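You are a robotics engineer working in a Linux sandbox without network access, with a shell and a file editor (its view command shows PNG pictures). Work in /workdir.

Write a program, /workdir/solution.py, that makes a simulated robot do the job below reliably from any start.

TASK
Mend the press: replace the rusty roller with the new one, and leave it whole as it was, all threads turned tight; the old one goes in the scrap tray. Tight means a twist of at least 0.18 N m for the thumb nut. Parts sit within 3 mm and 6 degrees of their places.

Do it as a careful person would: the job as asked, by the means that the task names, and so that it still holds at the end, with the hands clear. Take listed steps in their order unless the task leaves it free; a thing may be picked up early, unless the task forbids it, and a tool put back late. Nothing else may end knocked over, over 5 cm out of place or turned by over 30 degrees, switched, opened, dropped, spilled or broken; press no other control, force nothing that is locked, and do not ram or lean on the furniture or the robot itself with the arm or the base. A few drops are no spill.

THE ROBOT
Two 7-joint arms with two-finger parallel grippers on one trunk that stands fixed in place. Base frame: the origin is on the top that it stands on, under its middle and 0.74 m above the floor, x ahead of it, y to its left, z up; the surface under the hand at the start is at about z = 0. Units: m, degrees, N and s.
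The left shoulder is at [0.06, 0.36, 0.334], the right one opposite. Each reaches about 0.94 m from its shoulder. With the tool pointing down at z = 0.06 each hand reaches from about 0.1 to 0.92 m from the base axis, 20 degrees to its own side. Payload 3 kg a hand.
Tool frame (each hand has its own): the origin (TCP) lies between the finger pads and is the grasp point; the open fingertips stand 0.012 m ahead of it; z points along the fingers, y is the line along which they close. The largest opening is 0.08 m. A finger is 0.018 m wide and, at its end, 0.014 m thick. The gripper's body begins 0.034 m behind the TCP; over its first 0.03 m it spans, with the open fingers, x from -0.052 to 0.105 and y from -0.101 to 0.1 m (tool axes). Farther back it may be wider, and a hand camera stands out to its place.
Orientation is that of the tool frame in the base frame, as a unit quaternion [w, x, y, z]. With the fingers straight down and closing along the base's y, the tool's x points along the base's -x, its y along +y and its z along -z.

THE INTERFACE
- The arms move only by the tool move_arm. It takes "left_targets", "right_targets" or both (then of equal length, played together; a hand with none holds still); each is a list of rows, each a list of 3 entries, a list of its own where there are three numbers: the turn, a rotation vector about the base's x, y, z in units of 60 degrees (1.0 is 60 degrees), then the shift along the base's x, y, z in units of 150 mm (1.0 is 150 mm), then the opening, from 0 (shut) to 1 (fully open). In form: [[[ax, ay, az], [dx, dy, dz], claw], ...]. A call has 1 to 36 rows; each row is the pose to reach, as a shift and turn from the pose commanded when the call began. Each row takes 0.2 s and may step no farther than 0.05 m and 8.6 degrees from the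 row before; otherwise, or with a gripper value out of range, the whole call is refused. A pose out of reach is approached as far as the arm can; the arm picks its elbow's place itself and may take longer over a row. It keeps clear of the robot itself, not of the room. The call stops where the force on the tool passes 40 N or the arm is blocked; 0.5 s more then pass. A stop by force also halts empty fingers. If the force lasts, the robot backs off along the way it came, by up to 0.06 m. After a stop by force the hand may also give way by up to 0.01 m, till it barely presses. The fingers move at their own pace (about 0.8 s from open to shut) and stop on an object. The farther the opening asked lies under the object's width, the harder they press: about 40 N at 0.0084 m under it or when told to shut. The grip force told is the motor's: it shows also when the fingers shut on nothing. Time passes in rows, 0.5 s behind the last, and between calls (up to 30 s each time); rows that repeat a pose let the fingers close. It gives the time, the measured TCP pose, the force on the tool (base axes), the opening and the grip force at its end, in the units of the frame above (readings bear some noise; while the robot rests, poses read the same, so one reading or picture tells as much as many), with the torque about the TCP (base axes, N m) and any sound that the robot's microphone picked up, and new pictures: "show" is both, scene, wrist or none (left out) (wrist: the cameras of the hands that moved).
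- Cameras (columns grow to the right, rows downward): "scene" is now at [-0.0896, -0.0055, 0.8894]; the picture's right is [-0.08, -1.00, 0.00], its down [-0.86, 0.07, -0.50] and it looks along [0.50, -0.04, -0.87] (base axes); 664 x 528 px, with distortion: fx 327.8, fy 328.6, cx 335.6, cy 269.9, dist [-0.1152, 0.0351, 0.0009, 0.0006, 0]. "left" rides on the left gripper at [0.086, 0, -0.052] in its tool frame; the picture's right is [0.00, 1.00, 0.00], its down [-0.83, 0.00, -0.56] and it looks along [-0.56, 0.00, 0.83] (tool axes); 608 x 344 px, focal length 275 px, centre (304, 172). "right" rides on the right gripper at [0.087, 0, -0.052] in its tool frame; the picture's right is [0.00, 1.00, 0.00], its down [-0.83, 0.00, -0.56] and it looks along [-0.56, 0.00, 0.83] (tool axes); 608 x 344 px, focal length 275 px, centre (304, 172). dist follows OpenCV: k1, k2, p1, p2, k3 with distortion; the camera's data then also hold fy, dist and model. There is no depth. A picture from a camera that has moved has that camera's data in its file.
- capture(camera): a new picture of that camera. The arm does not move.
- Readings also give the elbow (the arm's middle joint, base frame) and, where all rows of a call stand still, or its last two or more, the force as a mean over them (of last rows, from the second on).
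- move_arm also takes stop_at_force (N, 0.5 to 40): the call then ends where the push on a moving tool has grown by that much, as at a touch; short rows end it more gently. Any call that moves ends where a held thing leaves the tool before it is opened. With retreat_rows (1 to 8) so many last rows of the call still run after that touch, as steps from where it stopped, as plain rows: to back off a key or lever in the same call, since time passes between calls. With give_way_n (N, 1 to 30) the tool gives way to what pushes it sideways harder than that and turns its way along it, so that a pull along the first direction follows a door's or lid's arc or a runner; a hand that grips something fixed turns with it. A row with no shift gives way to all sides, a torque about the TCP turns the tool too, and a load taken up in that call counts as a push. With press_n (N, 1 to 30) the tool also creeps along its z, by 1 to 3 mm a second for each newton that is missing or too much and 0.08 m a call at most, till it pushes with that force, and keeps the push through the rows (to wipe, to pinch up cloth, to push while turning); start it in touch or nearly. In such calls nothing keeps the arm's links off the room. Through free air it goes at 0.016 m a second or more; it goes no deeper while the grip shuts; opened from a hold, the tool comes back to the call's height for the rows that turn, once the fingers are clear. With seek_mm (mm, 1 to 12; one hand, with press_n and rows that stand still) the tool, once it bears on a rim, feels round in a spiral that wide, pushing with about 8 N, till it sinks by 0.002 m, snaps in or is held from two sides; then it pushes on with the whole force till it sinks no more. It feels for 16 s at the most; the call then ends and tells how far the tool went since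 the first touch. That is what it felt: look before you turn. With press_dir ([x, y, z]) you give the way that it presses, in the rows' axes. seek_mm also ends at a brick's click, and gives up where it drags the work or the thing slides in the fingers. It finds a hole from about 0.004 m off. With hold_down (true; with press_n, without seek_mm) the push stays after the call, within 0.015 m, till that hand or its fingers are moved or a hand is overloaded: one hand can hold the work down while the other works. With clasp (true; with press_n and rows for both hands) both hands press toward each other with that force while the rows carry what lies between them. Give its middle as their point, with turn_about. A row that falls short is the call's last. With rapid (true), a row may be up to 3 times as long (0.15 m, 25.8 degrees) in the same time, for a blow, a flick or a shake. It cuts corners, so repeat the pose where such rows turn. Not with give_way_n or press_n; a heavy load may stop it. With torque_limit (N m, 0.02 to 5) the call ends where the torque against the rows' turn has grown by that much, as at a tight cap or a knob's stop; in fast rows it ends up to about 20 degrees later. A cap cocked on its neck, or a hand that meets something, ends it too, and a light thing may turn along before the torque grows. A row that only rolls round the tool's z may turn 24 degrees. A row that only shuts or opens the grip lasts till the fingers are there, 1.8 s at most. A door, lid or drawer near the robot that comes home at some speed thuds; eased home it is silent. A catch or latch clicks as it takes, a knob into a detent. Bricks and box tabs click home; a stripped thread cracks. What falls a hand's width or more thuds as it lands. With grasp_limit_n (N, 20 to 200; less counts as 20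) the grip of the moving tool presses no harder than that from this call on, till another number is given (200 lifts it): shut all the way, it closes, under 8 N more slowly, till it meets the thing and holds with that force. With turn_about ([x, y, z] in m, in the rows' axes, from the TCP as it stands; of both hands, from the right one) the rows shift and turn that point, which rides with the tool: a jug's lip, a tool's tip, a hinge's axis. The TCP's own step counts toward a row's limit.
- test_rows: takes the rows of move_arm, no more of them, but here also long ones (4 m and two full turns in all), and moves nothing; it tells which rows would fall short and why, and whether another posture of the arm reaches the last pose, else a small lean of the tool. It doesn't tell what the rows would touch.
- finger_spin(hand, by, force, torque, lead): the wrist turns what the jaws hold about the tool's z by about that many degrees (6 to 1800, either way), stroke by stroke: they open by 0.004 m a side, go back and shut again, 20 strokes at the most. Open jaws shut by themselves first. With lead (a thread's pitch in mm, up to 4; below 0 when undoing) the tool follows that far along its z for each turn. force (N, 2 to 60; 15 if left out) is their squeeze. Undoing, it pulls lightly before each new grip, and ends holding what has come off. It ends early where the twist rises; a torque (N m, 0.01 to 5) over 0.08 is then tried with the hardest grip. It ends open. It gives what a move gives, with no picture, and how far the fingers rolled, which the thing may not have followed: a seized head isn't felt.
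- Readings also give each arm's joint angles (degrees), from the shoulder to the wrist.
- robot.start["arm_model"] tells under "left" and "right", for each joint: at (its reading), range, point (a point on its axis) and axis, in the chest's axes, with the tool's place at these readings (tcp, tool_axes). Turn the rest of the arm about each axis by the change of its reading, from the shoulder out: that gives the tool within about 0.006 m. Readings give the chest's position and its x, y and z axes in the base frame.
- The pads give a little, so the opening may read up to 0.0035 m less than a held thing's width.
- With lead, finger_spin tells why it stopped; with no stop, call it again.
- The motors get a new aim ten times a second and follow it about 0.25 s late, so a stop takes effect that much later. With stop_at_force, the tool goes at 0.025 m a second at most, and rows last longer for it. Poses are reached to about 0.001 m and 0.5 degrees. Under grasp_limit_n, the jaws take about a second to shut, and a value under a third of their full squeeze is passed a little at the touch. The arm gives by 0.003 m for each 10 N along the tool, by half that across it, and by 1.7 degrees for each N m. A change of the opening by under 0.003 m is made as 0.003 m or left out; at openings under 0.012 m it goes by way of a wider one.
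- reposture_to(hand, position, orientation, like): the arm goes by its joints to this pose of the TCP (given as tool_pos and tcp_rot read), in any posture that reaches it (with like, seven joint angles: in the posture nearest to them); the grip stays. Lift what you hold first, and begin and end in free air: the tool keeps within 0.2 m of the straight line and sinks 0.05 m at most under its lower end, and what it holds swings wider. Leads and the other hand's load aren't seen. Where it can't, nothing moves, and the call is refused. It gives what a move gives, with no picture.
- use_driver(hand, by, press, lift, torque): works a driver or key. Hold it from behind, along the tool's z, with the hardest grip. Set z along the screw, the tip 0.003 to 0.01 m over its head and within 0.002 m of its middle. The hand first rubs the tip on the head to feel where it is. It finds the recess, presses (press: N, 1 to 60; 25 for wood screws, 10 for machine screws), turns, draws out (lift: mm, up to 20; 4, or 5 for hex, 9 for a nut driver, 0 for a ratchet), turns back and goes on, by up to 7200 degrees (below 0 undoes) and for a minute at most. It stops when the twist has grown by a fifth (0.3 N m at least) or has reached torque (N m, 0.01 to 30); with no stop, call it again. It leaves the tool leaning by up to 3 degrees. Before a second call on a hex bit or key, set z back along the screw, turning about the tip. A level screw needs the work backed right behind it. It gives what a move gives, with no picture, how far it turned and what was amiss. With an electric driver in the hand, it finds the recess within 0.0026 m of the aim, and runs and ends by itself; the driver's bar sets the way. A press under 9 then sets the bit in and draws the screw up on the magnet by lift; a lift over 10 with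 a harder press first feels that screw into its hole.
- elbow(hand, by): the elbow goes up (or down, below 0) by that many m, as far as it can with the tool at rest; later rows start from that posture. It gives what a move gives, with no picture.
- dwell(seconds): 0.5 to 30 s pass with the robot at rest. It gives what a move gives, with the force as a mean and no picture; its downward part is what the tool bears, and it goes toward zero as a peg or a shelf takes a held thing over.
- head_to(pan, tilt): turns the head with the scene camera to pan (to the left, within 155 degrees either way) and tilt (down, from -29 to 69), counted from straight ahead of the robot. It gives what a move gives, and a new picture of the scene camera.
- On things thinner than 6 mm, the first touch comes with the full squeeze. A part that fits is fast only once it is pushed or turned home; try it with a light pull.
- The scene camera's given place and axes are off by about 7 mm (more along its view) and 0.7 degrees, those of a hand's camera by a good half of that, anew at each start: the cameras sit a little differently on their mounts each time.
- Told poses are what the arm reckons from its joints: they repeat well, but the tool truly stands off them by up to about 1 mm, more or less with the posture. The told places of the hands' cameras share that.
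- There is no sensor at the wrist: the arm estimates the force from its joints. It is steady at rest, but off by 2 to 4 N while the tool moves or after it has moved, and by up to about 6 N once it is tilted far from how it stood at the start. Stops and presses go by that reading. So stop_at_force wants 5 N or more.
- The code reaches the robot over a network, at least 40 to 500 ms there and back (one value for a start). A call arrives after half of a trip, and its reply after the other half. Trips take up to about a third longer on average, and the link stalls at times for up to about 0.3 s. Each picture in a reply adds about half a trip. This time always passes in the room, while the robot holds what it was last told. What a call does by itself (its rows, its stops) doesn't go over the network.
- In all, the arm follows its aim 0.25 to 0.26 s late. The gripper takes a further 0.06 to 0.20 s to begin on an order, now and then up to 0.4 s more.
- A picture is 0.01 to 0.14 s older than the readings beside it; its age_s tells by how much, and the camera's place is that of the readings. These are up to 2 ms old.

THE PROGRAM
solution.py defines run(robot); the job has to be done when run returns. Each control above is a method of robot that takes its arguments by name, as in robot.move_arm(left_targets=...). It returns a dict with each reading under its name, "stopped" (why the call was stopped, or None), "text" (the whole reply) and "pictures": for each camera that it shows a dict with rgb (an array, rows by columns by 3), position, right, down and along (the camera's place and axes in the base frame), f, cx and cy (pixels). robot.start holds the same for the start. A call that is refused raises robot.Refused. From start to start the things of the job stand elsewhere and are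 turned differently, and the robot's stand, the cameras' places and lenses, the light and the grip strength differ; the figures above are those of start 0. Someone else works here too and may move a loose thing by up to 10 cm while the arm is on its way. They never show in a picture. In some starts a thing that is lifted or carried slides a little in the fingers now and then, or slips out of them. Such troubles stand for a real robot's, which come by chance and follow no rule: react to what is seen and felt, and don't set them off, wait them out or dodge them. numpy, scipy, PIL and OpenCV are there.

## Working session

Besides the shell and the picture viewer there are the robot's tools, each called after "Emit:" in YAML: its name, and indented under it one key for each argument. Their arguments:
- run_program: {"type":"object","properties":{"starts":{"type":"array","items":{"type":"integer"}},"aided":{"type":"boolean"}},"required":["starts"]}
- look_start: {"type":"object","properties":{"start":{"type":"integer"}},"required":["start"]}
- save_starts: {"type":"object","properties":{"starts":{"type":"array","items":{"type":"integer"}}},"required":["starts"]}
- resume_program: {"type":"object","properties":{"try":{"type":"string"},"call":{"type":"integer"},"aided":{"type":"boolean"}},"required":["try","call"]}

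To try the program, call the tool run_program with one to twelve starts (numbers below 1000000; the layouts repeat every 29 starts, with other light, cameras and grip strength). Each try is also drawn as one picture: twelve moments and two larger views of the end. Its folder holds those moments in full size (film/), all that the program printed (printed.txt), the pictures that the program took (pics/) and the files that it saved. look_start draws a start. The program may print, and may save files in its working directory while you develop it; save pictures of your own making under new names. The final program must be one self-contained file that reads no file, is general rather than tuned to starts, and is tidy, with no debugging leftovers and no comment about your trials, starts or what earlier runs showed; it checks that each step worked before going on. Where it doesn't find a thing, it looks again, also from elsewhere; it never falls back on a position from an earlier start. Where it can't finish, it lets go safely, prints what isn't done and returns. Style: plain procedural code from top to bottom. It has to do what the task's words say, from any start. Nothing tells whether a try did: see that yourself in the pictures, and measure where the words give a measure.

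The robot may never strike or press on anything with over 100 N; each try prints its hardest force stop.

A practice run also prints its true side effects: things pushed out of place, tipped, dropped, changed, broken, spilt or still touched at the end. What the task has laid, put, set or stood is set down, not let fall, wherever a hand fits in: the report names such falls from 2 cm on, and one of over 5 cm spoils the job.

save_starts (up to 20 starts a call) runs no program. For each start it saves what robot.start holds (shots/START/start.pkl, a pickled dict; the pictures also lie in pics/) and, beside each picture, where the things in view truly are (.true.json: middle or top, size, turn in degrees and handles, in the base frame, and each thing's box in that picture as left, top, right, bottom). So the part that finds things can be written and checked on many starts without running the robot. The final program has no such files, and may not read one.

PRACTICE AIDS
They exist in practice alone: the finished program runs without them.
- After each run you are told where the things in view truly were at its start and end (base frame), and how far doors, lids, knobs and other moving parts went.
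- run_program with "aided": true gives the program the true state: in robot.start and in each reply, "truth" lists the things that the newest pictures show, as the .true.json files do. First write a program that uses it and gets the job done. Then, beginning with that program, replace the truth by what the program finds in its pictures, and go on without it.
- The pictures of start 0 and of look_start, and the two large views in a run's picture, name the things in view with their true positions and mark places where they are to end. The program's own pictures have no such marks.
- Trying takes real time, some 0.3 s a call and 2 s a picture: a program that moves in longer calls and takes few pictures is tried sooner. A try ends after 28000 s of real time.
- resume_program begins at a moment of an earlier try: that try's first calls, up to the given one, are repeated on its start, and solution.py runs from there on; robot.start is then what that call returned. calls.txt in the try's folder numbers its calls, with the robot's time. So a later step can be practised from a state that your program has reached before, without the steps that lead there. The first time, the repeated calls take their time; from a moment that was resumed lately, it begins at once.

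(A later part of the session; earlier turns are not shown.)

```bash
cd /workdir; grep -v 'test:' runs/027_start77/log.txt | awk '/===== 13/{f=1} /===== 14/{f=0} f' | cut -c1-150 | head -90
```

```text
 1013.8 #376  ===== 13 g left thumb nut real 1899
 1017.7 #380  there press True [355.3 -50.0 9.0|-0.2 0.0 0.0] err(0.3 -0.0 0.0) yaw-90 tilt0/0 0.75 0.74 0.74 0.03
 1017.7 #381  grip [0.0 -0.0 16.0|-0.0 0.0 180.0] 0.027 tool [249.7 67.5 25.1|-0.5 0.3 179.8]
 1029.6 #384  there left thumb nut True [249.6 67.7 9.1|-0.6 0.3 -0.2] err(0.7 -0.3 0.1) yaw-105 tilt0/0 0.94 0.95 0.94 0.95
 1035.7 #387  jaws 0.0256 [249.3 67.0 24.7|-0.8 0.3 179.7] [-0.5, 0.4, 1.3] [54.0, 25.5, 9.3, 140.7, -14.9, 15.0, -102.3]
 1038.1 #389  hold [-1.8 -0.1 17.4|0.2 -2.3 179.9] err(-1.1 -0.2 -1.8) yaw-106 tilt1/3 0.80
 1044.5 #393  hold [-2.3 -0.0 17.7|0.4 -2.5 179.9] err(-1.7 -0.3 -2.0) yaw-115 tilt3/0 0.79
 1044.5 #393  there press True [355.3 -50.0 9.0|-0.3 0.0 0.0] err(0.3 0.0 0.0) yaw-90 tilt0/0 0.71 0.71 0.09 0.71
 1049.6 #396  hold [-2.3 -0.0 17.7|0.4 -2.5 179.9] err(-1.6 0.3 -2.0) yaw-115 tilt3/0 0.78
 1049.6 #396  sink 6.0 [375.4 10.3 151.0|-10.5 0.2 -0.0] [0.5, -1.6, 1.5]
 1053.9 #400  hold [-2.3 -0.0 17.7|0.4 -2.5 179.9] err(-2.0 0.2 -2.1) yaw-114 tilt3/0 0.77
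 1053.9 #400  sink 5.9 [376.0 10.2 150.9|-10.0 0.2 -0.0] [-0.4, -0.5, -0.4]
 1058.3 #404  hold [-2.3 -0.0 17.7|0.4 -2.5 179.9] err(-1.4 0.3 -2.1) yaw-114 tilt3/0 0.73
 1058.3 #404  sink 5.8 [375.6 9.3 150.9|-10.0 -0.3 0.0] [-1.1, -2.1, 0.8]
 1062.7 #408  hold [-2.3 -0.0 17.7|0.4 -2.5 179.9] err(-1.0 0.6 -1.9) yaw-115 tilt3/0 0.80
 1062.7 #408  sink 6.0 [374.0 9.6 151.1|-10.3 -0.1 -0.0] [0.8, -0.4, 0.9]
 1067.0 #412  hold [-2.3 -0.0 17.7|0.4 -2.5 179.9] err(-1.7 0.6 -2.1) yaw-115 tilt3/0 0.79
 1067.0 #412  sink 5.8 [377.3 9.6 150.9|-10.3 -0.1 -0.0] [-0.2, -1.4, 1.7]
 1071.3 #416  hold [-2.3 -0.0 17.7|0.4 -2.5 179.9] err(-1.3 0.3 -2.1) yaw-115 tilt3/0 0.77
 1071.3 #416  sink 5.8 [375.7 11.3 150.9|-10.3 -0.1 -0.0] [0.0, -1.7, 1.3]
 1075.7 #420  hold [-2.3 -0.0 17.7|0.4 -2.5 179.9] err(-1.8 0.0 -2.0) yaw-115 tilt3/0 0.76
 1075.7 #420  sink 5.9 [376.2 8.0 151.0|-10.8 -0.1 0.0] [-0.5, -1.4, 1.6]
 1080.0 #424  hold [-2.3 -0.0 17.7|0.4 -2.5 179.9] err(-1.8 0.3 -2.2) yaw-115 tilt3/0 0.75
 1080.0 #424  sink 5.7 [374.2 11.3 150.8|-10.8 -0.1 0.0] [0.0, -1.9, 0.9]
 1084.4 #428  hold [-2.3 -0.0 17.7|0.4 -2.5 179.9] err(-2.1 0.1 -2.0) yaw-115 tilt3/0 0.75
 1084.4 #428  sink 5.9 [374.9 9.1 151.0|-10.8 -0.1 0.0] [-0.1, 0.0, 0.7]
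 1088.7 #432  hold [-2.3 -0.0 17.7|0.4 -2.5 179.9] err(-1.4 -0.2 -1.8) yaw-115 tilt3/0 0.76
 1088.7 #432  sink 6.1 [376.6 10.8 151.2|-10.3 -0.1 -0.0] [-0.2, -1.2, 1.1]
 1093.1 #436  hold [-2.3 -0.0 17.7|0.4 -2.5 179.9] err(-1.7 0.6 -2.1) yaw-115 tilt3/0 0.74
 1093.1 #436  sink 5.8 [374.3 10.6 150.9|-10.3 -0.1 -0.0] [-0.6, -1.2, 0.3]
 1097.5 #440  hold [-2.3 -0.0 17.7|0.4 -2.5 179.9] err(-1.6 0.0 -2.0) yaw-115 tilt3/0 0.75
 1097.5 #440  sink 5.9 [376.4 9.0 151.0|-10.3 -0.1 -0.0] [0.3, -1.0, 1.1]
 1101.9 #444  hold [-2.3 -0.0 17.7|0.4 -2.5 179.9] err(-1.3 0.9 -2.0) yaw-115 tilt3/0 0.72
 1101.9 #444  sink 5.9 [376.7 11.9 151.0|-10.3 -0.1 -0.0] [-1.5, -0.9, 0.8]
 1106.2 #448  hold [-2.3 -0.0 17.7|0.4 -2.5 179.9] err(-1.7 -0.1 -1.9) yaw-115 tilt3/0 0.73
 1106.2 #448  sink 6.0 [374.3 8.9 151.1|-10.3 -0.1 -0.0] [-0.6, -2.2, -0.2]
 1109.1 #451  hold [-2.4 -0.0 17.7|0.3 -2.7 179.9] err(-1.7 0.6 -1.8) yaw-116 tilt3/1 0.77
 1109.1 #451  there press True [355.3 -49.5 9.0|-0.3 0.0 0.0] err(0.3 0.5 0.0) yaw-90 tilt0/0 0.71 0.72 0.17 0.05
 1114.3 #454  hold [-2.4 -0.0 17.7|0.3 -2.7 179.9] err(-1.8 0.8 -2.2) yaw-116 tilt3/0 0.75
 1114.3 #454  sink 5.8 [376.2 10.8 150.8|-11.6 -0.1 0.1] [0.2, -2.3, 1.5]
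 1118.6 #458  hold [-2.4 -0.0 17.7|0.3 -2.7 179.9] err(-1.9 -0.2 -2.4) yaw-116 tilt3/0 0.75
 1118.6 #458  sink 5.6 [375.1 9.9 150.6|-11.1 -0.1 0.1] [-0.1, -1.3, 0.7]
 1123.0 #462  hold [-2.4 -0.0 17.7|0.3 -2.7 179.9] err(-1.9 0.4 -2.3) yaw-116 tilt3/0 0.79
 1123.0 #462  sink 5.7 [375.1 11.4 150.7|-11.1 0.1 0.2] [-0.9, -1.9, 0.5]
 1127.6 #466  hold [-2.4 -0.0 17.7|0.3 -2.7 179.9] err(-1.2 -0.0 -2.1) yaw-116 tilt3/0 0.78
 1127.6 #466  sink 5.9 [376.8 10.0 150.9|-11.6 0.1 0.1] [0.0, -0.8, 1.6]
 1132.0 #470  hold [-2.4 -0.0 17.7|0.3 -2.7 179.9] err(-1.2 -0.0 -2.3) yaw-116 tilt3/0 0.75
 1132.0 #470  sink 5.7 [374.8 10.0 150.7|-11.6 0.1 0.1] [-0.3, -1.7, 1.5]
 1136.2 #474  hold [-2.4 -0.0 17.7|0.3 -2.7 179.9] err(-1.3 0.4 -2.1) yaw-116 tilt3/0 0.76
 1136.2 #474  sink 5.9 [375.7 9.4 150.9|-11.6 0.1 0.1] [-1.0, -0.6, 1.2]
 1140.5 #478  hold [-2.4 -0.0 17.7|0.3 -2.7 179.9] err(-1.4 0.4 -2.0) yaw-116 tilt3/0 0.76
 1140.5 #478  sink 6.0 [376.6 11.3 151.0|-11.1 0.0 -0.4] [-0.6, -1.3, -0.2]
 1144.8 #482  hold [-2.4 -0.0 17.7|0.3 -2.7 179.9] err(-1.9 0.7 -2.3) yaw-116 tilt3/0 0.76
 1144.8 #482  sink 5.7 [375.1 12.7 150.7|-11.7 0.1 0.1] [-0.2, -1.4, 2.3]
 1149.3 #486  hold [-2.4 -0.0 17.7|0.3 -2.7 179.9] err(-1.7 0.5 -2.1) yaw-116 tilt3/0 0.75
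 1149.3 #486  sink 4.9 [373.3 10.5 149.9|-11.7 0.1 0.1] [-2.6, -0.7, 0.9]
 1153.6 #490  hold [-2.4 -0.0 17.7|0.3 -2.7 179.9] err(-1.8 -0.0 -2.1) yaw-116 tilt3/0 0.78
 1153.6 #490  sink 5.9 [378.2 10.0 150.9|-11.1 0.1 0.2] [-1.0, -1.8, 1.4]
 1158.0 #494  hold [-2.4 -0.0 17.7|0.3 -2.7 179.9] err(-1.0 0.9 -2.3) yaw-116 tilt3/0 0.78
 1158.0 #494  sink 5.7 [375.9 8.9 150.7|-11.6 0.1 -0.3] [0.5, -1.2, 1.9]
 1162.3 #498  hold [-2.4 -0.0 17.7|0.3 -2.7 179.9] err(-1.9 0.3 -2.1) yaw-116 tilt3/0 0.77
 1162.3 #498  sink 5.9 [375.0 11.3 150.9|-11.6 0.1 -0.3] [-0.5, -1.7, 1.4]
 1166.6 #502  hold [-2.4 -0.0 17.7|0.3 -2.7 179.9] err(-1.7 0.8 -2.2) yaw-116 tilt3/0 0.77
 1166.6 #502  sink 5.8 [374.2 9.8 150.8|-11.6 0.1 -0.3] [0.0, -1.5, 1.8]
 1170.9 #506  hold [-2.4 -0.0 17.7|0.3 -2.7 179.9] err(-1.8 0.6 -1.9) yaw-116 tilt3/1 0.76
 1170.9 #506  sink 6.1 [377.2 11.6 151.1|-11.4 -0.4 0.4] [0.4, -1.4, 0.7]
 1172.1 #507  XX Setback the left thumb nut does not go in
 1172.1 #508  parking [448.0 -236.0 9.1|-90.6 -0.3 -0.1]
 1180.3 #512  hold [-1.5 -0.0 17.2|0.2 -2.3 179.7] err(0.4 0.5 -1.8) yaw165 tilt3/0 0.82
 1185.5 #515  jaws 0.0346 [448.2 -236.8 25.1|-90.6 -2.8 -180.0] [0.3, -1.4, 0.3] [17.5, 20.2, -1.4, 151.4, -13.5, 9.4, -59.8]
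 1189.4 #518  there left thumb nut True [448.1 -238.1 9.1|-90.5 -0.2 -0.2] err(0.1 -1.1 0.1) yaw164 tilt0/0 0.93 0.95 0.92 0.93
 1194.5 #522  there press True [355.7 -49.7 9.0|-0.3 0.0 0.0] err(0.7 0.3 0.0) yaw-90 tilt0/0 0.77 0.77 0.09 0.10
 1194.5 #523  grip [0.0 0.0 16.0|-135.0 0.0 -180.0] 0.027 tool [448.2 -238.0 25.1|-135.5 -0.3 -180.0]
 1205.4 #526  there left thumb nut True [447.9 -237.9 9.1|-0.1 0.2 -0.2] err(-0.1 -0.9 0.1) yaw164 tilt0/0 0.87 0.89 0.88 0.88
 1211.5 #529  jaws 0.0259 [447.6 -237.9 25.3|-135.0 -0.3 -179.9] [-0.4, -1.4, 0.5] [11.1, 20.3, 3.9, 152.0, -11.3, 8.1, -18.9]
 1213.8 #531  hold [0.4 0.0 15.9|-135.0 -1.0 179.3] err(-0.5 -1.2 0.2) yaw164 tilt0/1 0.82
 1223.6 #535  hold [-0.4 0.0 16.4|-134.8 -0.9 179.6] err(0.5 0.5 0.2) yaw-71 tilt2/1 0.81
 1223.6 #535  there press True [355.2 -49.5 9.0|-0.4 0.0 0.0] err(0.2 0.5 0.0) yaw-90 tilt0/0 0.68 0.69 0.12 0.06
 1229.2 #538  hold [-0.4 0.0 16.4|-134.8 -0.9 179.6] err(-0.0 -0.0 0.1) yaw-71 tilt0/0 0.75
 1229.2 #538  sink 0.1 [374.9 10.0 145.1|124.4 0.1 0.1] [-1.6, -0.9, 0.7]
 1230.4 #540  spin 720 None [0.3745, 0.0098, 0.1599] [33.0, 6.1, 16.1, 140.5, -0.4, 33.1, 58.4] ['fingers rolled: 720.0']
 1283.0 #545  spin 720 None [0.3748, 0.0101, 0.1563] [31.0, 6.7, 18.2, 140.4, -4.1, 32.8, 58.4] ['fingers rolled: 720.0']
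 1336.7 #550  spin 720 None [0.3755, 0.0099, 0.1541] [30.2, 7.0, 19.0, 140.6, -4.4, 32.1, 58.0] ['fingers rolled: 720.0']
 1390.7 #555  spin 720 the twist at the wrist rose to the torque asked for [0.3752, 0.0105, 0.1558] [6.5, 8.9, 42.1, 140.1, -11.0, 33.4, -174.1] ['fin
 1455.3 #560  seated left thumb nut [0.4 0.2 1.2|-0.0 0.2 0.9] err(1.1 -0.6 1.2) yaw-111 tilt0/1 0.85
```

```bash
cd /workdir; for s in 69 73; do grep -v 'test:' runs/027_start$s/log.txt | grep -B7 -A12 'cover has to be' | cut -c1-170; echo; done; grep -v 'test:' runs/027_start67/log.txt | awk '/left thumb nut slipped/{f=1} /===== 5/{f=0} f' | head -44 | cut -c1-200
```

```text
 1646.9 #497  ===== 15 g cover real 2547
 1654.0 #501  there press True [305.8 -49.9 9.5|-0.2 0.0 0.0] err(0.8 0.1 0.5) yaw-90 tilt0/0 0.79 0.79 0.06 0.07
 1654.0 #502  grip [-0.0 -0.0 46.0|-90.0 0.0 180.0] 0.014 tool [280.2 138.4 56.1|-89.6 0.4 -179.7]
 1665.2 #505  there cover True [280.7 140.4 10.1|0.5 -0.3 0.4] err(0.6 0.2 1.1) yaw-90 tilt0/0 0.76 0.75 0.75 0.62
 1672.5 #508  jaws 0.0138 [280.7 140.5 56.3|-89.6 0.2 -179.9] [-1.4, -0.8, 2.4] [45.1, 29.6, 19.2, 126.4, -21.2, 26.6, -9.4]
 1675.8 #510  hold [0.6 0.2 47.2|-90.1 -0.7 179.7] err(0.6 -0.1 0.1) yaw-90 tilt0/1 0.76
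 1683.6 #514  hold [0.9 0.3 54.3|-90.1 -1.0 179.7] err(-0.1 0.0 -0.2) yaw-90 tilt1/0 0.91
 1683.6 #514  XX Setback the cover has to be set down and taken afresh
 1683.6 #515  parking [423.8 -172.0 10.0|-90.1 -0.0 -0.4]
 1693.5 #519  hold [0.9 0.2 54.5|-90.0 -0.8 179.4] err(0.1 -0.3 0.6) yaw180 tilt1/1 0.79
 1699.8 #522  jaws 0.0225 [425.0 -171.3 63.9|179.8 0.3 -178.9] [-3.3, -0.7, 1.9] [8.7, 13.5, 15.4, 152.6, -18.2, 15.2, 41.5]
 1704.4 #525  there cover True [423.7 -171.7 10.0|-90.4 -0.0 -0.4] err(-1.2 0.3 1.0) yaw180 tilt0/0 0.87 0.93 0.57 0.89
 1713.5 #529  there press True [305.6 -50.2 9.5|-0.3 0.0 0.0] err(0.6 -0.2 0.5) yaw-90 tilt0/0 0.80 0.80 0.09 0.06
 1713.5 #530  grip [-0.0 -0.0 46.0|-90.0 0.0 180.0] 0.014 tool [423.9 -171.7 56.0|-0.4 0.4 180.0]
 1726.5 #533  there cover True [425.6 -171.8 10.0|89.7 0.0 0.4] err(0.7 0.3 1.0) yaw180 tilt0/0 0.93 0.93 0.92 0.63
 1733.5 #536  jaws 0.0138 [425.7 -171.6 56.3|-0.2 0.3 179.9] [-2.3, 1.3, 0.5] [41.7, 14.9, -11.7, 152.4, 12.9, 13.8, -161.9]
 1736.8 #538  hold [-1.6 -0.2 47.0|-90.0 -0.1 179.9] err(-1.0 0.6 0.0) yaw180 tilt0/0 0.62
 1746.1 #542  hold [-0.4 -0.3 47.3|-90.0 0.4 179.6] err(-0.1 -0.0 -0.1) yaw90 tilt0/1 0.88
 1752.6 #545  hold [-0.4 -0.3 47.3|-90.0 0.4 179.6] err(0.3 -0.2 0.4) yaw90 tilt0/0 0.88
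 1752.6 #545  sink -0.1 [306.3 -50.3 131.4|-0.4 -0.2 -0.3] [-3.0, -1.4, 1.5]

 1578.1 #529  ===== 15 g cover real 2550
 1583.8 #533  there press True [304.7 -50.3 8.9|-0.1 0.0 0.0] err(-0.3 -0.3 -0.1) yaw-90 tilt0/0 0.78 0.78 0.09 0.11
 1583.8 #534  grip [-0.0 -0.0 46.0|-90.0 0.0 180.0] 0.014 tool [280.5 139.9 55.2|-90.1 0.0 179.6]
 1593.6 #537  there cover True [280.8 140.6 9.2|0.2 0.4 0.0] err(-1.1 -0.4 0.2) yaw-90 tilt0/0 0.81 0.83 0.81 0.67
 1599.7 #540  jaws 0.0137 [281.3 140.9 55.2|-90.0 0.2 179.6] [-2.5, -0.8, 0.6] [45.2, 29.8, 19.1, 126.2, -20.1, 26.7, -10.0]
 1602.3 #542  hold [1.2 -0.0 46.6|-90.2 0.1 179.7] err(-0.5 -0.5 0.3) yaw-90 tilt0/0 0.75
 1608.7 #546  hold [1.1 -0.0 59.2|-90.2 0.7 -180.0] err(-0.5 -0.2 0.2) yaw-90 tilt0/1 0.44 0.87
 1608.7 #546  XX Setback the cover has to be set down and taken afresh
 1608.7 #547  parking [224.0 99.9 9.1|90.1 0.3 0.0]
 1617.3 #551  hold [1.0 -0.2 59.3|-90.0 0.7 179.9] err(-0.0 0.2 -0.0) yaw0 tilt1/1 0.84
 1622.7 #554  jaws 0.0232 [223.6 101.3 68.3|0.2 0.1 179.0] [-1.4, -1.0, -1.9] [49.9, 21.3, 18.3, 137.7, -17.3, 23.9, -97.2]
 1626.3 #557  there cover True [224.8 100.8 9.1|90.2 0.3 0.0] err(-0.2 -0.1 0.1) yaw0 tilt0/0 0.93 0.93 0.64 0.93
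 1633.5 #561  there press True [304.9 -50.4 8.9|-0.1 0.0 0.0] err(-0.1 -0.4 -0.1) yaw-90 tilt0/0 0.78 0.78 0.10 0.78
 1633.5 #562  grip [0.0 0.0 46.0|90.0 0.0 180.0] 0.014 tool [224.8 101.0 55.1|0.2 0.0 179.7]
 1645.0 #565  there cover True [224.7 100.7 9.1|-89.7 -0.3 -0.0] err(-0.3 -0.2 0.1) yaw0 tilt0/0 0.82 0.82 0.88 0.62
 1651.1 #568  jaws 0.0137 [224.9 101.1 54.7|0.3 0.3 179.5] [0.2, -1.1, -3.8] [49.4, 23.6, 18.1, 137.3, -19.3, 21.8, -96.2]
 1653.8 #570  hold [0.1 0.0 52.3|90.0 0.2 -179.4] err(0.0 0.2 -0.2) yaw0 tilt0/1 0.82
 1662.0 #574  hold [0.1 0.1 52.4|89.9 -0.3 -179.5] err(-0.9 -0.4 -0.9) yaw-90 tilt0/1 0.88
 1667.6 #577  hold [0.1 0.1 52.4|89.9 -0.3 -179.5] err(-1.1 -0.5 -0.3) yaw-90 tilt0/0 0.90
 1667.6 #577  sink -0.1 [304.9 -50.5 130.7|180.0 0.0 0.1] [-3.3, 0.8, -1.3]

  588.2 #131  XX Setback the left thumb nut slipped out of the fingers
  589.9 #133  reposture [-38.2, 33.1, 103.5, 128.2, -35.6, 66.3, -197.8] [56.3, -20.9, -0.4, 136.5, -0.2, 64.3, -44.9] None
  594.4 #133  find left thumb nut
  601.0 #137    search left thumb nut 1 0.93 [323.4 59.3 148.0|-3.0 1.7 0.0] err(-0.4 -0.7 3.0) yaw147 tilt0/2
  618.1 #147    search left thumb nut 3 0.87 [324.6 59.8 145.5|-2.5 -1.2 -0.1] err(0.4 -0.1 0.5) yaw147 tilt0/1
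  618.1 #147    search left thumb nut 3 0.88 [324.6 59.8 145.5|-2.6 -1.2 -0.3] err(0.4 -0.2 0.5) yaw147 tilt0/1
  618.1 #147    search left thumb nut 3 0.88 [324.6 59.8 145.5|-2.6 -1.2 -0.2] err(0.4 -0.2 0.5) yaw147 tilt0/1
  618.1 #147  -> [324.6 59.8 145.5|177.4 1.2 0.2] err(0.4 -0.1 0.5) yaw147 tilt0/1
  634.6 #151  there press True [304.8 -0.4 9.4|-0.1 0.0 0.0] err(0.8 -0.4 0.4) yaw-90 tilt0/0 0.81 0.81 0.12 0.13
  634.6 #152  grip [-0.0 0.0 16.0|-45.0 0.0 180.0] 0.027 tool [324.3 59.9 161.5|-45.6 -1.0 -179.3]
  644.4 #155  there left thumb nut True [324.4 59.7 145.5|-0.6 -1.2 -0.3] err(0.3 -0.2 0.5) yaw147 tilt0/1 0.84 0.82 0.84 0.87
  653.7 #159  spin -720 the twist at the wrist rose to the torque asked for [0.3247, 0.0603, 0.1625] [35.3, 8.1, 22.2, 137.1, -5.7, 36.6, -89.1] ['fingers rolled: -275.0']
  689.5 #161  XX Setback the left thumb nut does not come off
  689.5 #161  find left thumb nut
  695.5 #165    search left thumb nut 1 0.96 [325.2 59.3 148.2|-1.7 -0.3 2.3] err(1.2 -1.0 3.2) yaw149 tilt0/2
  715.1 #175    search left thumb nut 3 0.90 [324.0 60.2 145.4|-2.8 1.0 0.3] err(0.2 0.2 0.4) yaw149 tilt0/1
  715.1 #175    search left thumb nut 3 0.91 [324.0 60.3 145.4|-3.5 1.0 0.6] err(0.2 0.2 0.4) yaw149 tilt0/1
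  715.1 #175    search left thumb nut 3 0.91 [324.0 60.3 145.4|-3.5 1.1 0.5] err(0.2 0.2 0.4) yaw149 tilt0/1
  715.1 #175  -> [324.0 60.2 145.4|-0.5 1.0 0.5] err(0.2 0.2 0.4) yaw149 tilt0/1
  731.7 #179  there press True [304.9 -0.7 9.4|0.2 0.0 0.0] err(0.9 -0.7 0.4) yaw-90 tilt0/0 0.80 0.79 0.31 0.79
  731.7 #180  grip [-0.0 -0.0 16.0|-105.0 0.0 -180.0] 0.027 tool [324.3 60.1 161.4|-105.5 0.2 178.9]
  741.0 #183  there left thumb nut True [323.8 60.1 145.4|-0.7 1.0 0.5] err(-0.0 0.0 0.4) yaw149 tilt0/1 0.85 0.87 0.87 0.85
  748.2 #187  spin -720 the twist at the wrist rose to the torque asked for [0.324, 0.0607, 0.1635] [7.9, 10.7, 48.9, 138.0, -12.7, 35.3, -109.1] ['fingers rolled: -305.0']
  783.7 #189  XX Setback the left thumb nut does not come off
  785.2 #191  reposture [7.0, -10.6, 49.3, 131.5, 10.6, 55.6, -126.0] [56.1, -20.7, -0.4, 136.3, -0.1, 64.4, -44.9] None
  788.0 #191  find left thumb nut
  794.1 #194    reposture [15.1, -50.8, -44.6, 138.5, -33.1, 83.8, -12.8] [56.8, -20.6, -0.9, 136.3, -0.2, 64.4, -44.7] None
  804.5 #198    search left thumb nut 1 0.91 [322.6 60.7 147.2|1.0 1.8 0.8] err(-0.1 -0.4 2.2) yaw150 tilt0/2
  827.1 #209    search left thumb nut 3 0.91 [323.4 60.1 145.6|2.6 0.6 -0.7] err(0.5 -0.8 0.6) yaw150 tilt0/1
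  827.1 #209    search left thumb nut 3 0.91 [323.4 60.2 145.6|2.0 0.5 -0.6] err(0.5 -0.7 0.6) yaw150 tilt0/1
  827.1 #209    search left thumb nut 3 0.91 [323.4 60.2 145.6|2.0 0.5 -0.6] err(0.5 -0.7 0.6) yaw150 tilt0/1
  827.1 #209  -> [323.4 60.1 145.6|-1.0 0.5 -0.8] err(0.5 -0.7 0.6) yaw150 tilt0/1
  845.0 #213  there press True [304.2 -0.2 9.4|0.4 0.0 0.0] err(0.2 -1.2 0.4) yaw-89 tilt0/0 0.79 0.79 0.17 0.79
  845.0 #214  grip [-0.0 -0.0 16.0|45.0 0.0 180.0] 0.027 tool [323.6 60.4 161.6|45.0 0.9 179.8]
  854.6 #217  there left thumb nut True [323.6 60.3 145.6|-0.3 0.5 -0.8] err(0.7 -0.6 0.6) yaw150 tilt0/1 0.89 0.87 0.88 0.87
  861.5 #221  spin -720 None [0.3217, 0.0604, 0.1631] [30.7, -7.5, 18.9, 156.2, 5.8, 31.2, 52.9] ['fingers rolled: -720.0']
  928.1 #224  spin -720 it has come off its thread and is still held [0.3225, 0.06, 0.1698] [20.9, -9.2, 29.5, 156.0, 7.4, 32.3, 98.2] ['fingers rolled: -580.0']
  969.8 #225  jaws 0.026 [322.5 60.0 169.7|-125.6 0.6 -179.9] [-0.7, 1.4, -0.3] [20.9, -9.2, 29.5, 156.0, 7.4, 32.3, 98.2]
  972.3 #227  hold [-1.1 0.1 17.9|44.9 0.6 -179.4] err(-0.3 -0.1 0.2) yaw-29 tilt1/0 0.85
  972.3 #228  parking [536.0 -52.0 0.4|135.5 0.1 -0.1]
  979.2 #231  hold [-1.8 0.0 18.3|44.8 0.2 -179.5] err(0.2 -0.4 -0.4) yaw-83 tilt1/0 0.85
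  985.0 #234  jaws 0.0349 [534.1 -51.9 18.3|-179.7 0.6 179.9] [-0.5, 1.9, 0.5] [23.9, 43.9, 17.0, 106.7, -23.1, 32.4, 56.4]
  989.0 #237  there left thumb nut True [535.2 -52.6 0.4|135.9 0.1 -0.1] err(-0.8 -0.6 0.4) yaw-83 tilt0/0 0.90 0.90 0.92 0.91
 1452.0 #472  XX Setback the left thumb nut slipped out of the fingers
```

```bash
cd /workdir; grep -v 'test:' runs/027_start72/log.txt | awk '/right bearing block slipped/{f=1} /===== 12/{f=0} f' | grep -E 'XX|!!|grip|parking|->|injected|=====|make_room' | cut -c1-170 | head -40; grep -v 'test:' runs/027_start68/log.txt | awk '/===== 13/{f=1} /===== 14/{f=0} f' | grep -E 'XX|!!|grip|parking|->|injected|=====|make_room|there' | cut -c1-170 | head -20
```

```text
 1012.2 #355  XX Setback the right bearing block slipped out of the fingers
 1045.6 #375  -> [326.4 -45.8 91.1|-150.4 89.5 -177.5] err(-0.8 0.3 -1.0) yaw-63 tilt90/91
 1063.0 #380  grip [-15.0 -0.0 24.0|0.0 -71.8 180.0] 0.020600000000008674 tool [347.9 -34.8 105.9|27.1 18.7 180.0]
 1084.4 #389  XX Setback the fingers met something on their way to the right bearing block
 1119.2 #408  -> [326.1 -45.7 91.3|-86.9 89.5 -114.1] err(-1.1 0.3 -0.7) yaw-63 tilt90/90
 1119.2 #408  make_room right bearing block
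 1136.1 #413  grip [-14.5 -0.0 24.5|-0.0 -73.7 180.0] 0.0206000000000022 tool [347.9 -34.4 105.7|27.0 16.5 179.5]
 1157.4 #422  XX Setback the fingers met something on their way to the right bearing block
 1466.3 #555  -> [327.4 -45.9 91.5|-60.7 89.7 -88.0] err(0.2 0.2 -0.5) yaw-63 tilt90/90
 1485.9 #560  grip [-13.3 -0.6 25.4|2.3 -51.9 -177.9] 0.021282033226214123 tool [350.2 -34.7 104.8|28.8 38.0 -175.5]
 1506.5 #569  XX Setback the fingers met something on their way to the right bearing block
 1874.5 #723  -> [327.4 -46.1 91.6|-30.1 89.7 -58.1] err(0.2 0.1 -0.4) yaw-63 tilt90/90
 1874.5 #723  make_room right bearing block
 1895.0 #728  grip [-14.4 -0.0 25.3|0.0 -58.1 180.0] 0.020599999999996087 tool [349.7 -34.2 106.0|27.9 31.8 179.7]
 1915.6 #737  XX Setback the fingers met something on their way to the right bearing block
 1959.5 #758  -> [326.1 -45.4 91.4|-156.6 88.7 176.4] err(-1.1 0.6 -0.9) yaw-63 tilt90/91
 1979.6 #763  grip [-12.8 -0.6 24.9|-9.4 -67.2 -169.9] 0.02126401789301886 tool [348.7 -34.5 103.6|23.0 23.8 179.9]
 2001.5 #772  XX Setback the fingers met something on their way to the right bearing block
 2037.4 #791  -> [326.0 -45.6 91.6|-128.0 89.1 -155.4] err(-1.2 0.4 -0.6) yaw-63 tilt90/91
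 2037.4 #791  make_room right bearing block
 2056.3 #796  grip [-14.9 -0.0 24.6|0.0 -72.5 180.0] 0.020600000000004226 tool [348.0 -34.1 106.1|27.3 18.3 179.6]
 2078.2 #805  XX Setback the fingers met something on their way to the right bearing block
 2113.3 #824  -> [326.3 -45.2 91.1|-147.9 88.9 -175.0] err(-0.9 0.8 -1.1) yaw-63 tilt90/91
 2133.3 #829  grip [-9.7 -0.6 24.1|0.0 -52.3 -174.7] 0.021617604961672494 tool [348.2 -34.7 100.4|27.0 38.7 -174.8]
 2155.7 #837  XX Setback the right bearing block has to be set down and taken afresh
 2155.7 #838  parking [575.6 -52.4 0.4|-1.0 2.1 -2.2]
 2197.0 #856  grip [-3.4 0.1 17.5|177.9 14.2 -179.7] 0.021407527532597247 tool [571.1 -52.0 17.9|178.8 12.1 -177.4]
 2218.8 #864  XX Setback the right bearing block has to be set down and taken afresh
 2218.8 #865  parking [567.9 -44.0 -0.1|3.1 0.3 0.2]
 2239.9 #878  grip [-4.5 -0.0 16.1|0.0 -21.9 180.0] 0.020599999999990508 tool [563.7 -44.8 16.1|2.1 -21.6 -179.8]
 2261.3 #886  XX Setback the right bearing block has to be set down and taken afresh
 2261.3 #887  parking [344.2 492.0 -0.0|-178.7 0.8 -0.1]
 2294.7 #903  grip [-0.0 0.0 23.0|180.0 0.0 180.0] 0.021 tool [343.4 491.3 23.0|-178.3 0.8 179.9]
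 1252.9 #403  ===== 13 g left thumb nut real 2040
 1258.4 #407  there press True [355.0 0.7 9.4|0.1 0.0 0.0] err(0.0 0.7 0.4) yaw-90 tilt0/0 0.78 0.79 0.79 0.79
 1258.4 #407  XX Setback the hand cannot get at the left thumb nut
 1265.5 #409  make_room left thumb nut
 1270.8 #413    there press True [355.1 0.0 9.4|0.2 0.0 0.0] err(0.1 0.0 0.4) yaw-90 tilt0/0 0.80 0.79 0.08 0.15
 1270.8 #414    grip [-0.0 -0.0 46.0|-90.0 0.0 180.0] 0.014 tool [328.5 188.1 55.8|-89.7 -0.1 179.6]
 1281.7 #417    there cover True [328.0 187.6 9.8|0.2 0.4 -0.1] err(0.2 -0.4 0.8) yaw-90 tilt0/0 0.95 0.95 0.95 0.54
 1292.7 #423    parking [583.9 -59.9 0.8|0.2 0.3 0.2]
 1316.2 #433    there cover True [583.5 -59.3 0.8|0.2 0.3 0.2] err(0.6 0.7 0.8) yaw-90 tilt0/0 0.83 0.83 0.54 0.83
 1324.1 #437  there press True [355.1 -0.4 9.4|0.1 0.0 0.0] err(0.1 -0.4 0.4) yaw-90 tilt0/0 0.78 0.79 0.78 0.79
 1324.1 #438  grip [0.1 7.4 17.4|89.0 31.2 -180.0] 0.026299688256463883 tool [342.4 95.9 25.7|89.0 32.8 178.8]
 1342.7 #442  there left thumb nut True [343.0 87.2 8.5|1.0 -0.2 -1.9] err(1.0 -0.6 -0.6) yaw95 tilt0/2 0.70 0.75 0.71 0.67
 1353.2 #447  XX Setback the left thumb nut has to be set down and taken afresh
 1353.2 #450  parking [480.8 -276.1 10.1|-88.9 -0.6 6.1]
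 1378.4 #460  there left thumb nut True [484.9 -275.3 10.1|-88.9 1.7 5.9] err(3.1 0.5 1.0) yaw5 tilt0/6 0.72 0.77 0.79 0.76
 1378.4 #460  XX NoView the hand cannot get a view
 1401.6 #468  there press True [354.8 0.3 9.4|0.8 0.0 0.0] err(-0.2 0.3 0.4) yaw-90 tilt0/0 0.81 0.81 0.17 0.02
 1401.6 #469  grip [-0.0 -0.0 16.0|45.0 0.0 180.0] 0.027 tool [483.3 -275.8 26.0|45.2 -5.4 177.1]
 1414.4 #472  there left thumb nut True [483.3 -274.8 10.1|-0.3 -5.8 1.9] err(1.5 0.9 1.0) yaw5 tilt0/6 0.84 0.81 0.84 0.83
 1436.2 #481  there press True [355.4 0.4 9.4|0.7 0.0 0.0] err(0.4 0.4 0.4) yaw-90 tilt0/0 0.81 0.81 0.12 0.16
```

```bash
cd /workdir && ls && diff -r src dev/src_v27 && python3 dev/build.py final && wc solution.py && cat dev/build.py
```

```text
dev
pics
runs
shots
solution.py
src
start0
v
1535 lines
 1534  9509 71681 solution.py
"""build.py [final] [stop=N] [resume=runs/x/ckNN.pkl] [fault=file]"""
import sys, glob, pickle
o = dict(a.split('=') if '=' in a else (a, 1) for a in sys.argv[1:])
s = ''.join(open(f).read() for f in sorted(glob.glob('/workdir/src/*.py')))
if 'final' not in o:
    s += open('/workdir/dev/trace.py').read()
    r = o.get('resume') and '/workdir/' + o['resume']
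    s += '_STOP = %s; _RESUME = %r; _FAULT = None\n' % (o.get('stop', 99), r)
    if r: print('resume at call', pickle.load(open(r, 'rb'))[0])
    if 'fault' in o: s += open('/workdir/dev/' + o['fault']).read()
open('/workdir/solution.py', 'w').write(s); compile(s, 'solution.py', 'exec'); print(len(s.split('\n')), 'lines')
```

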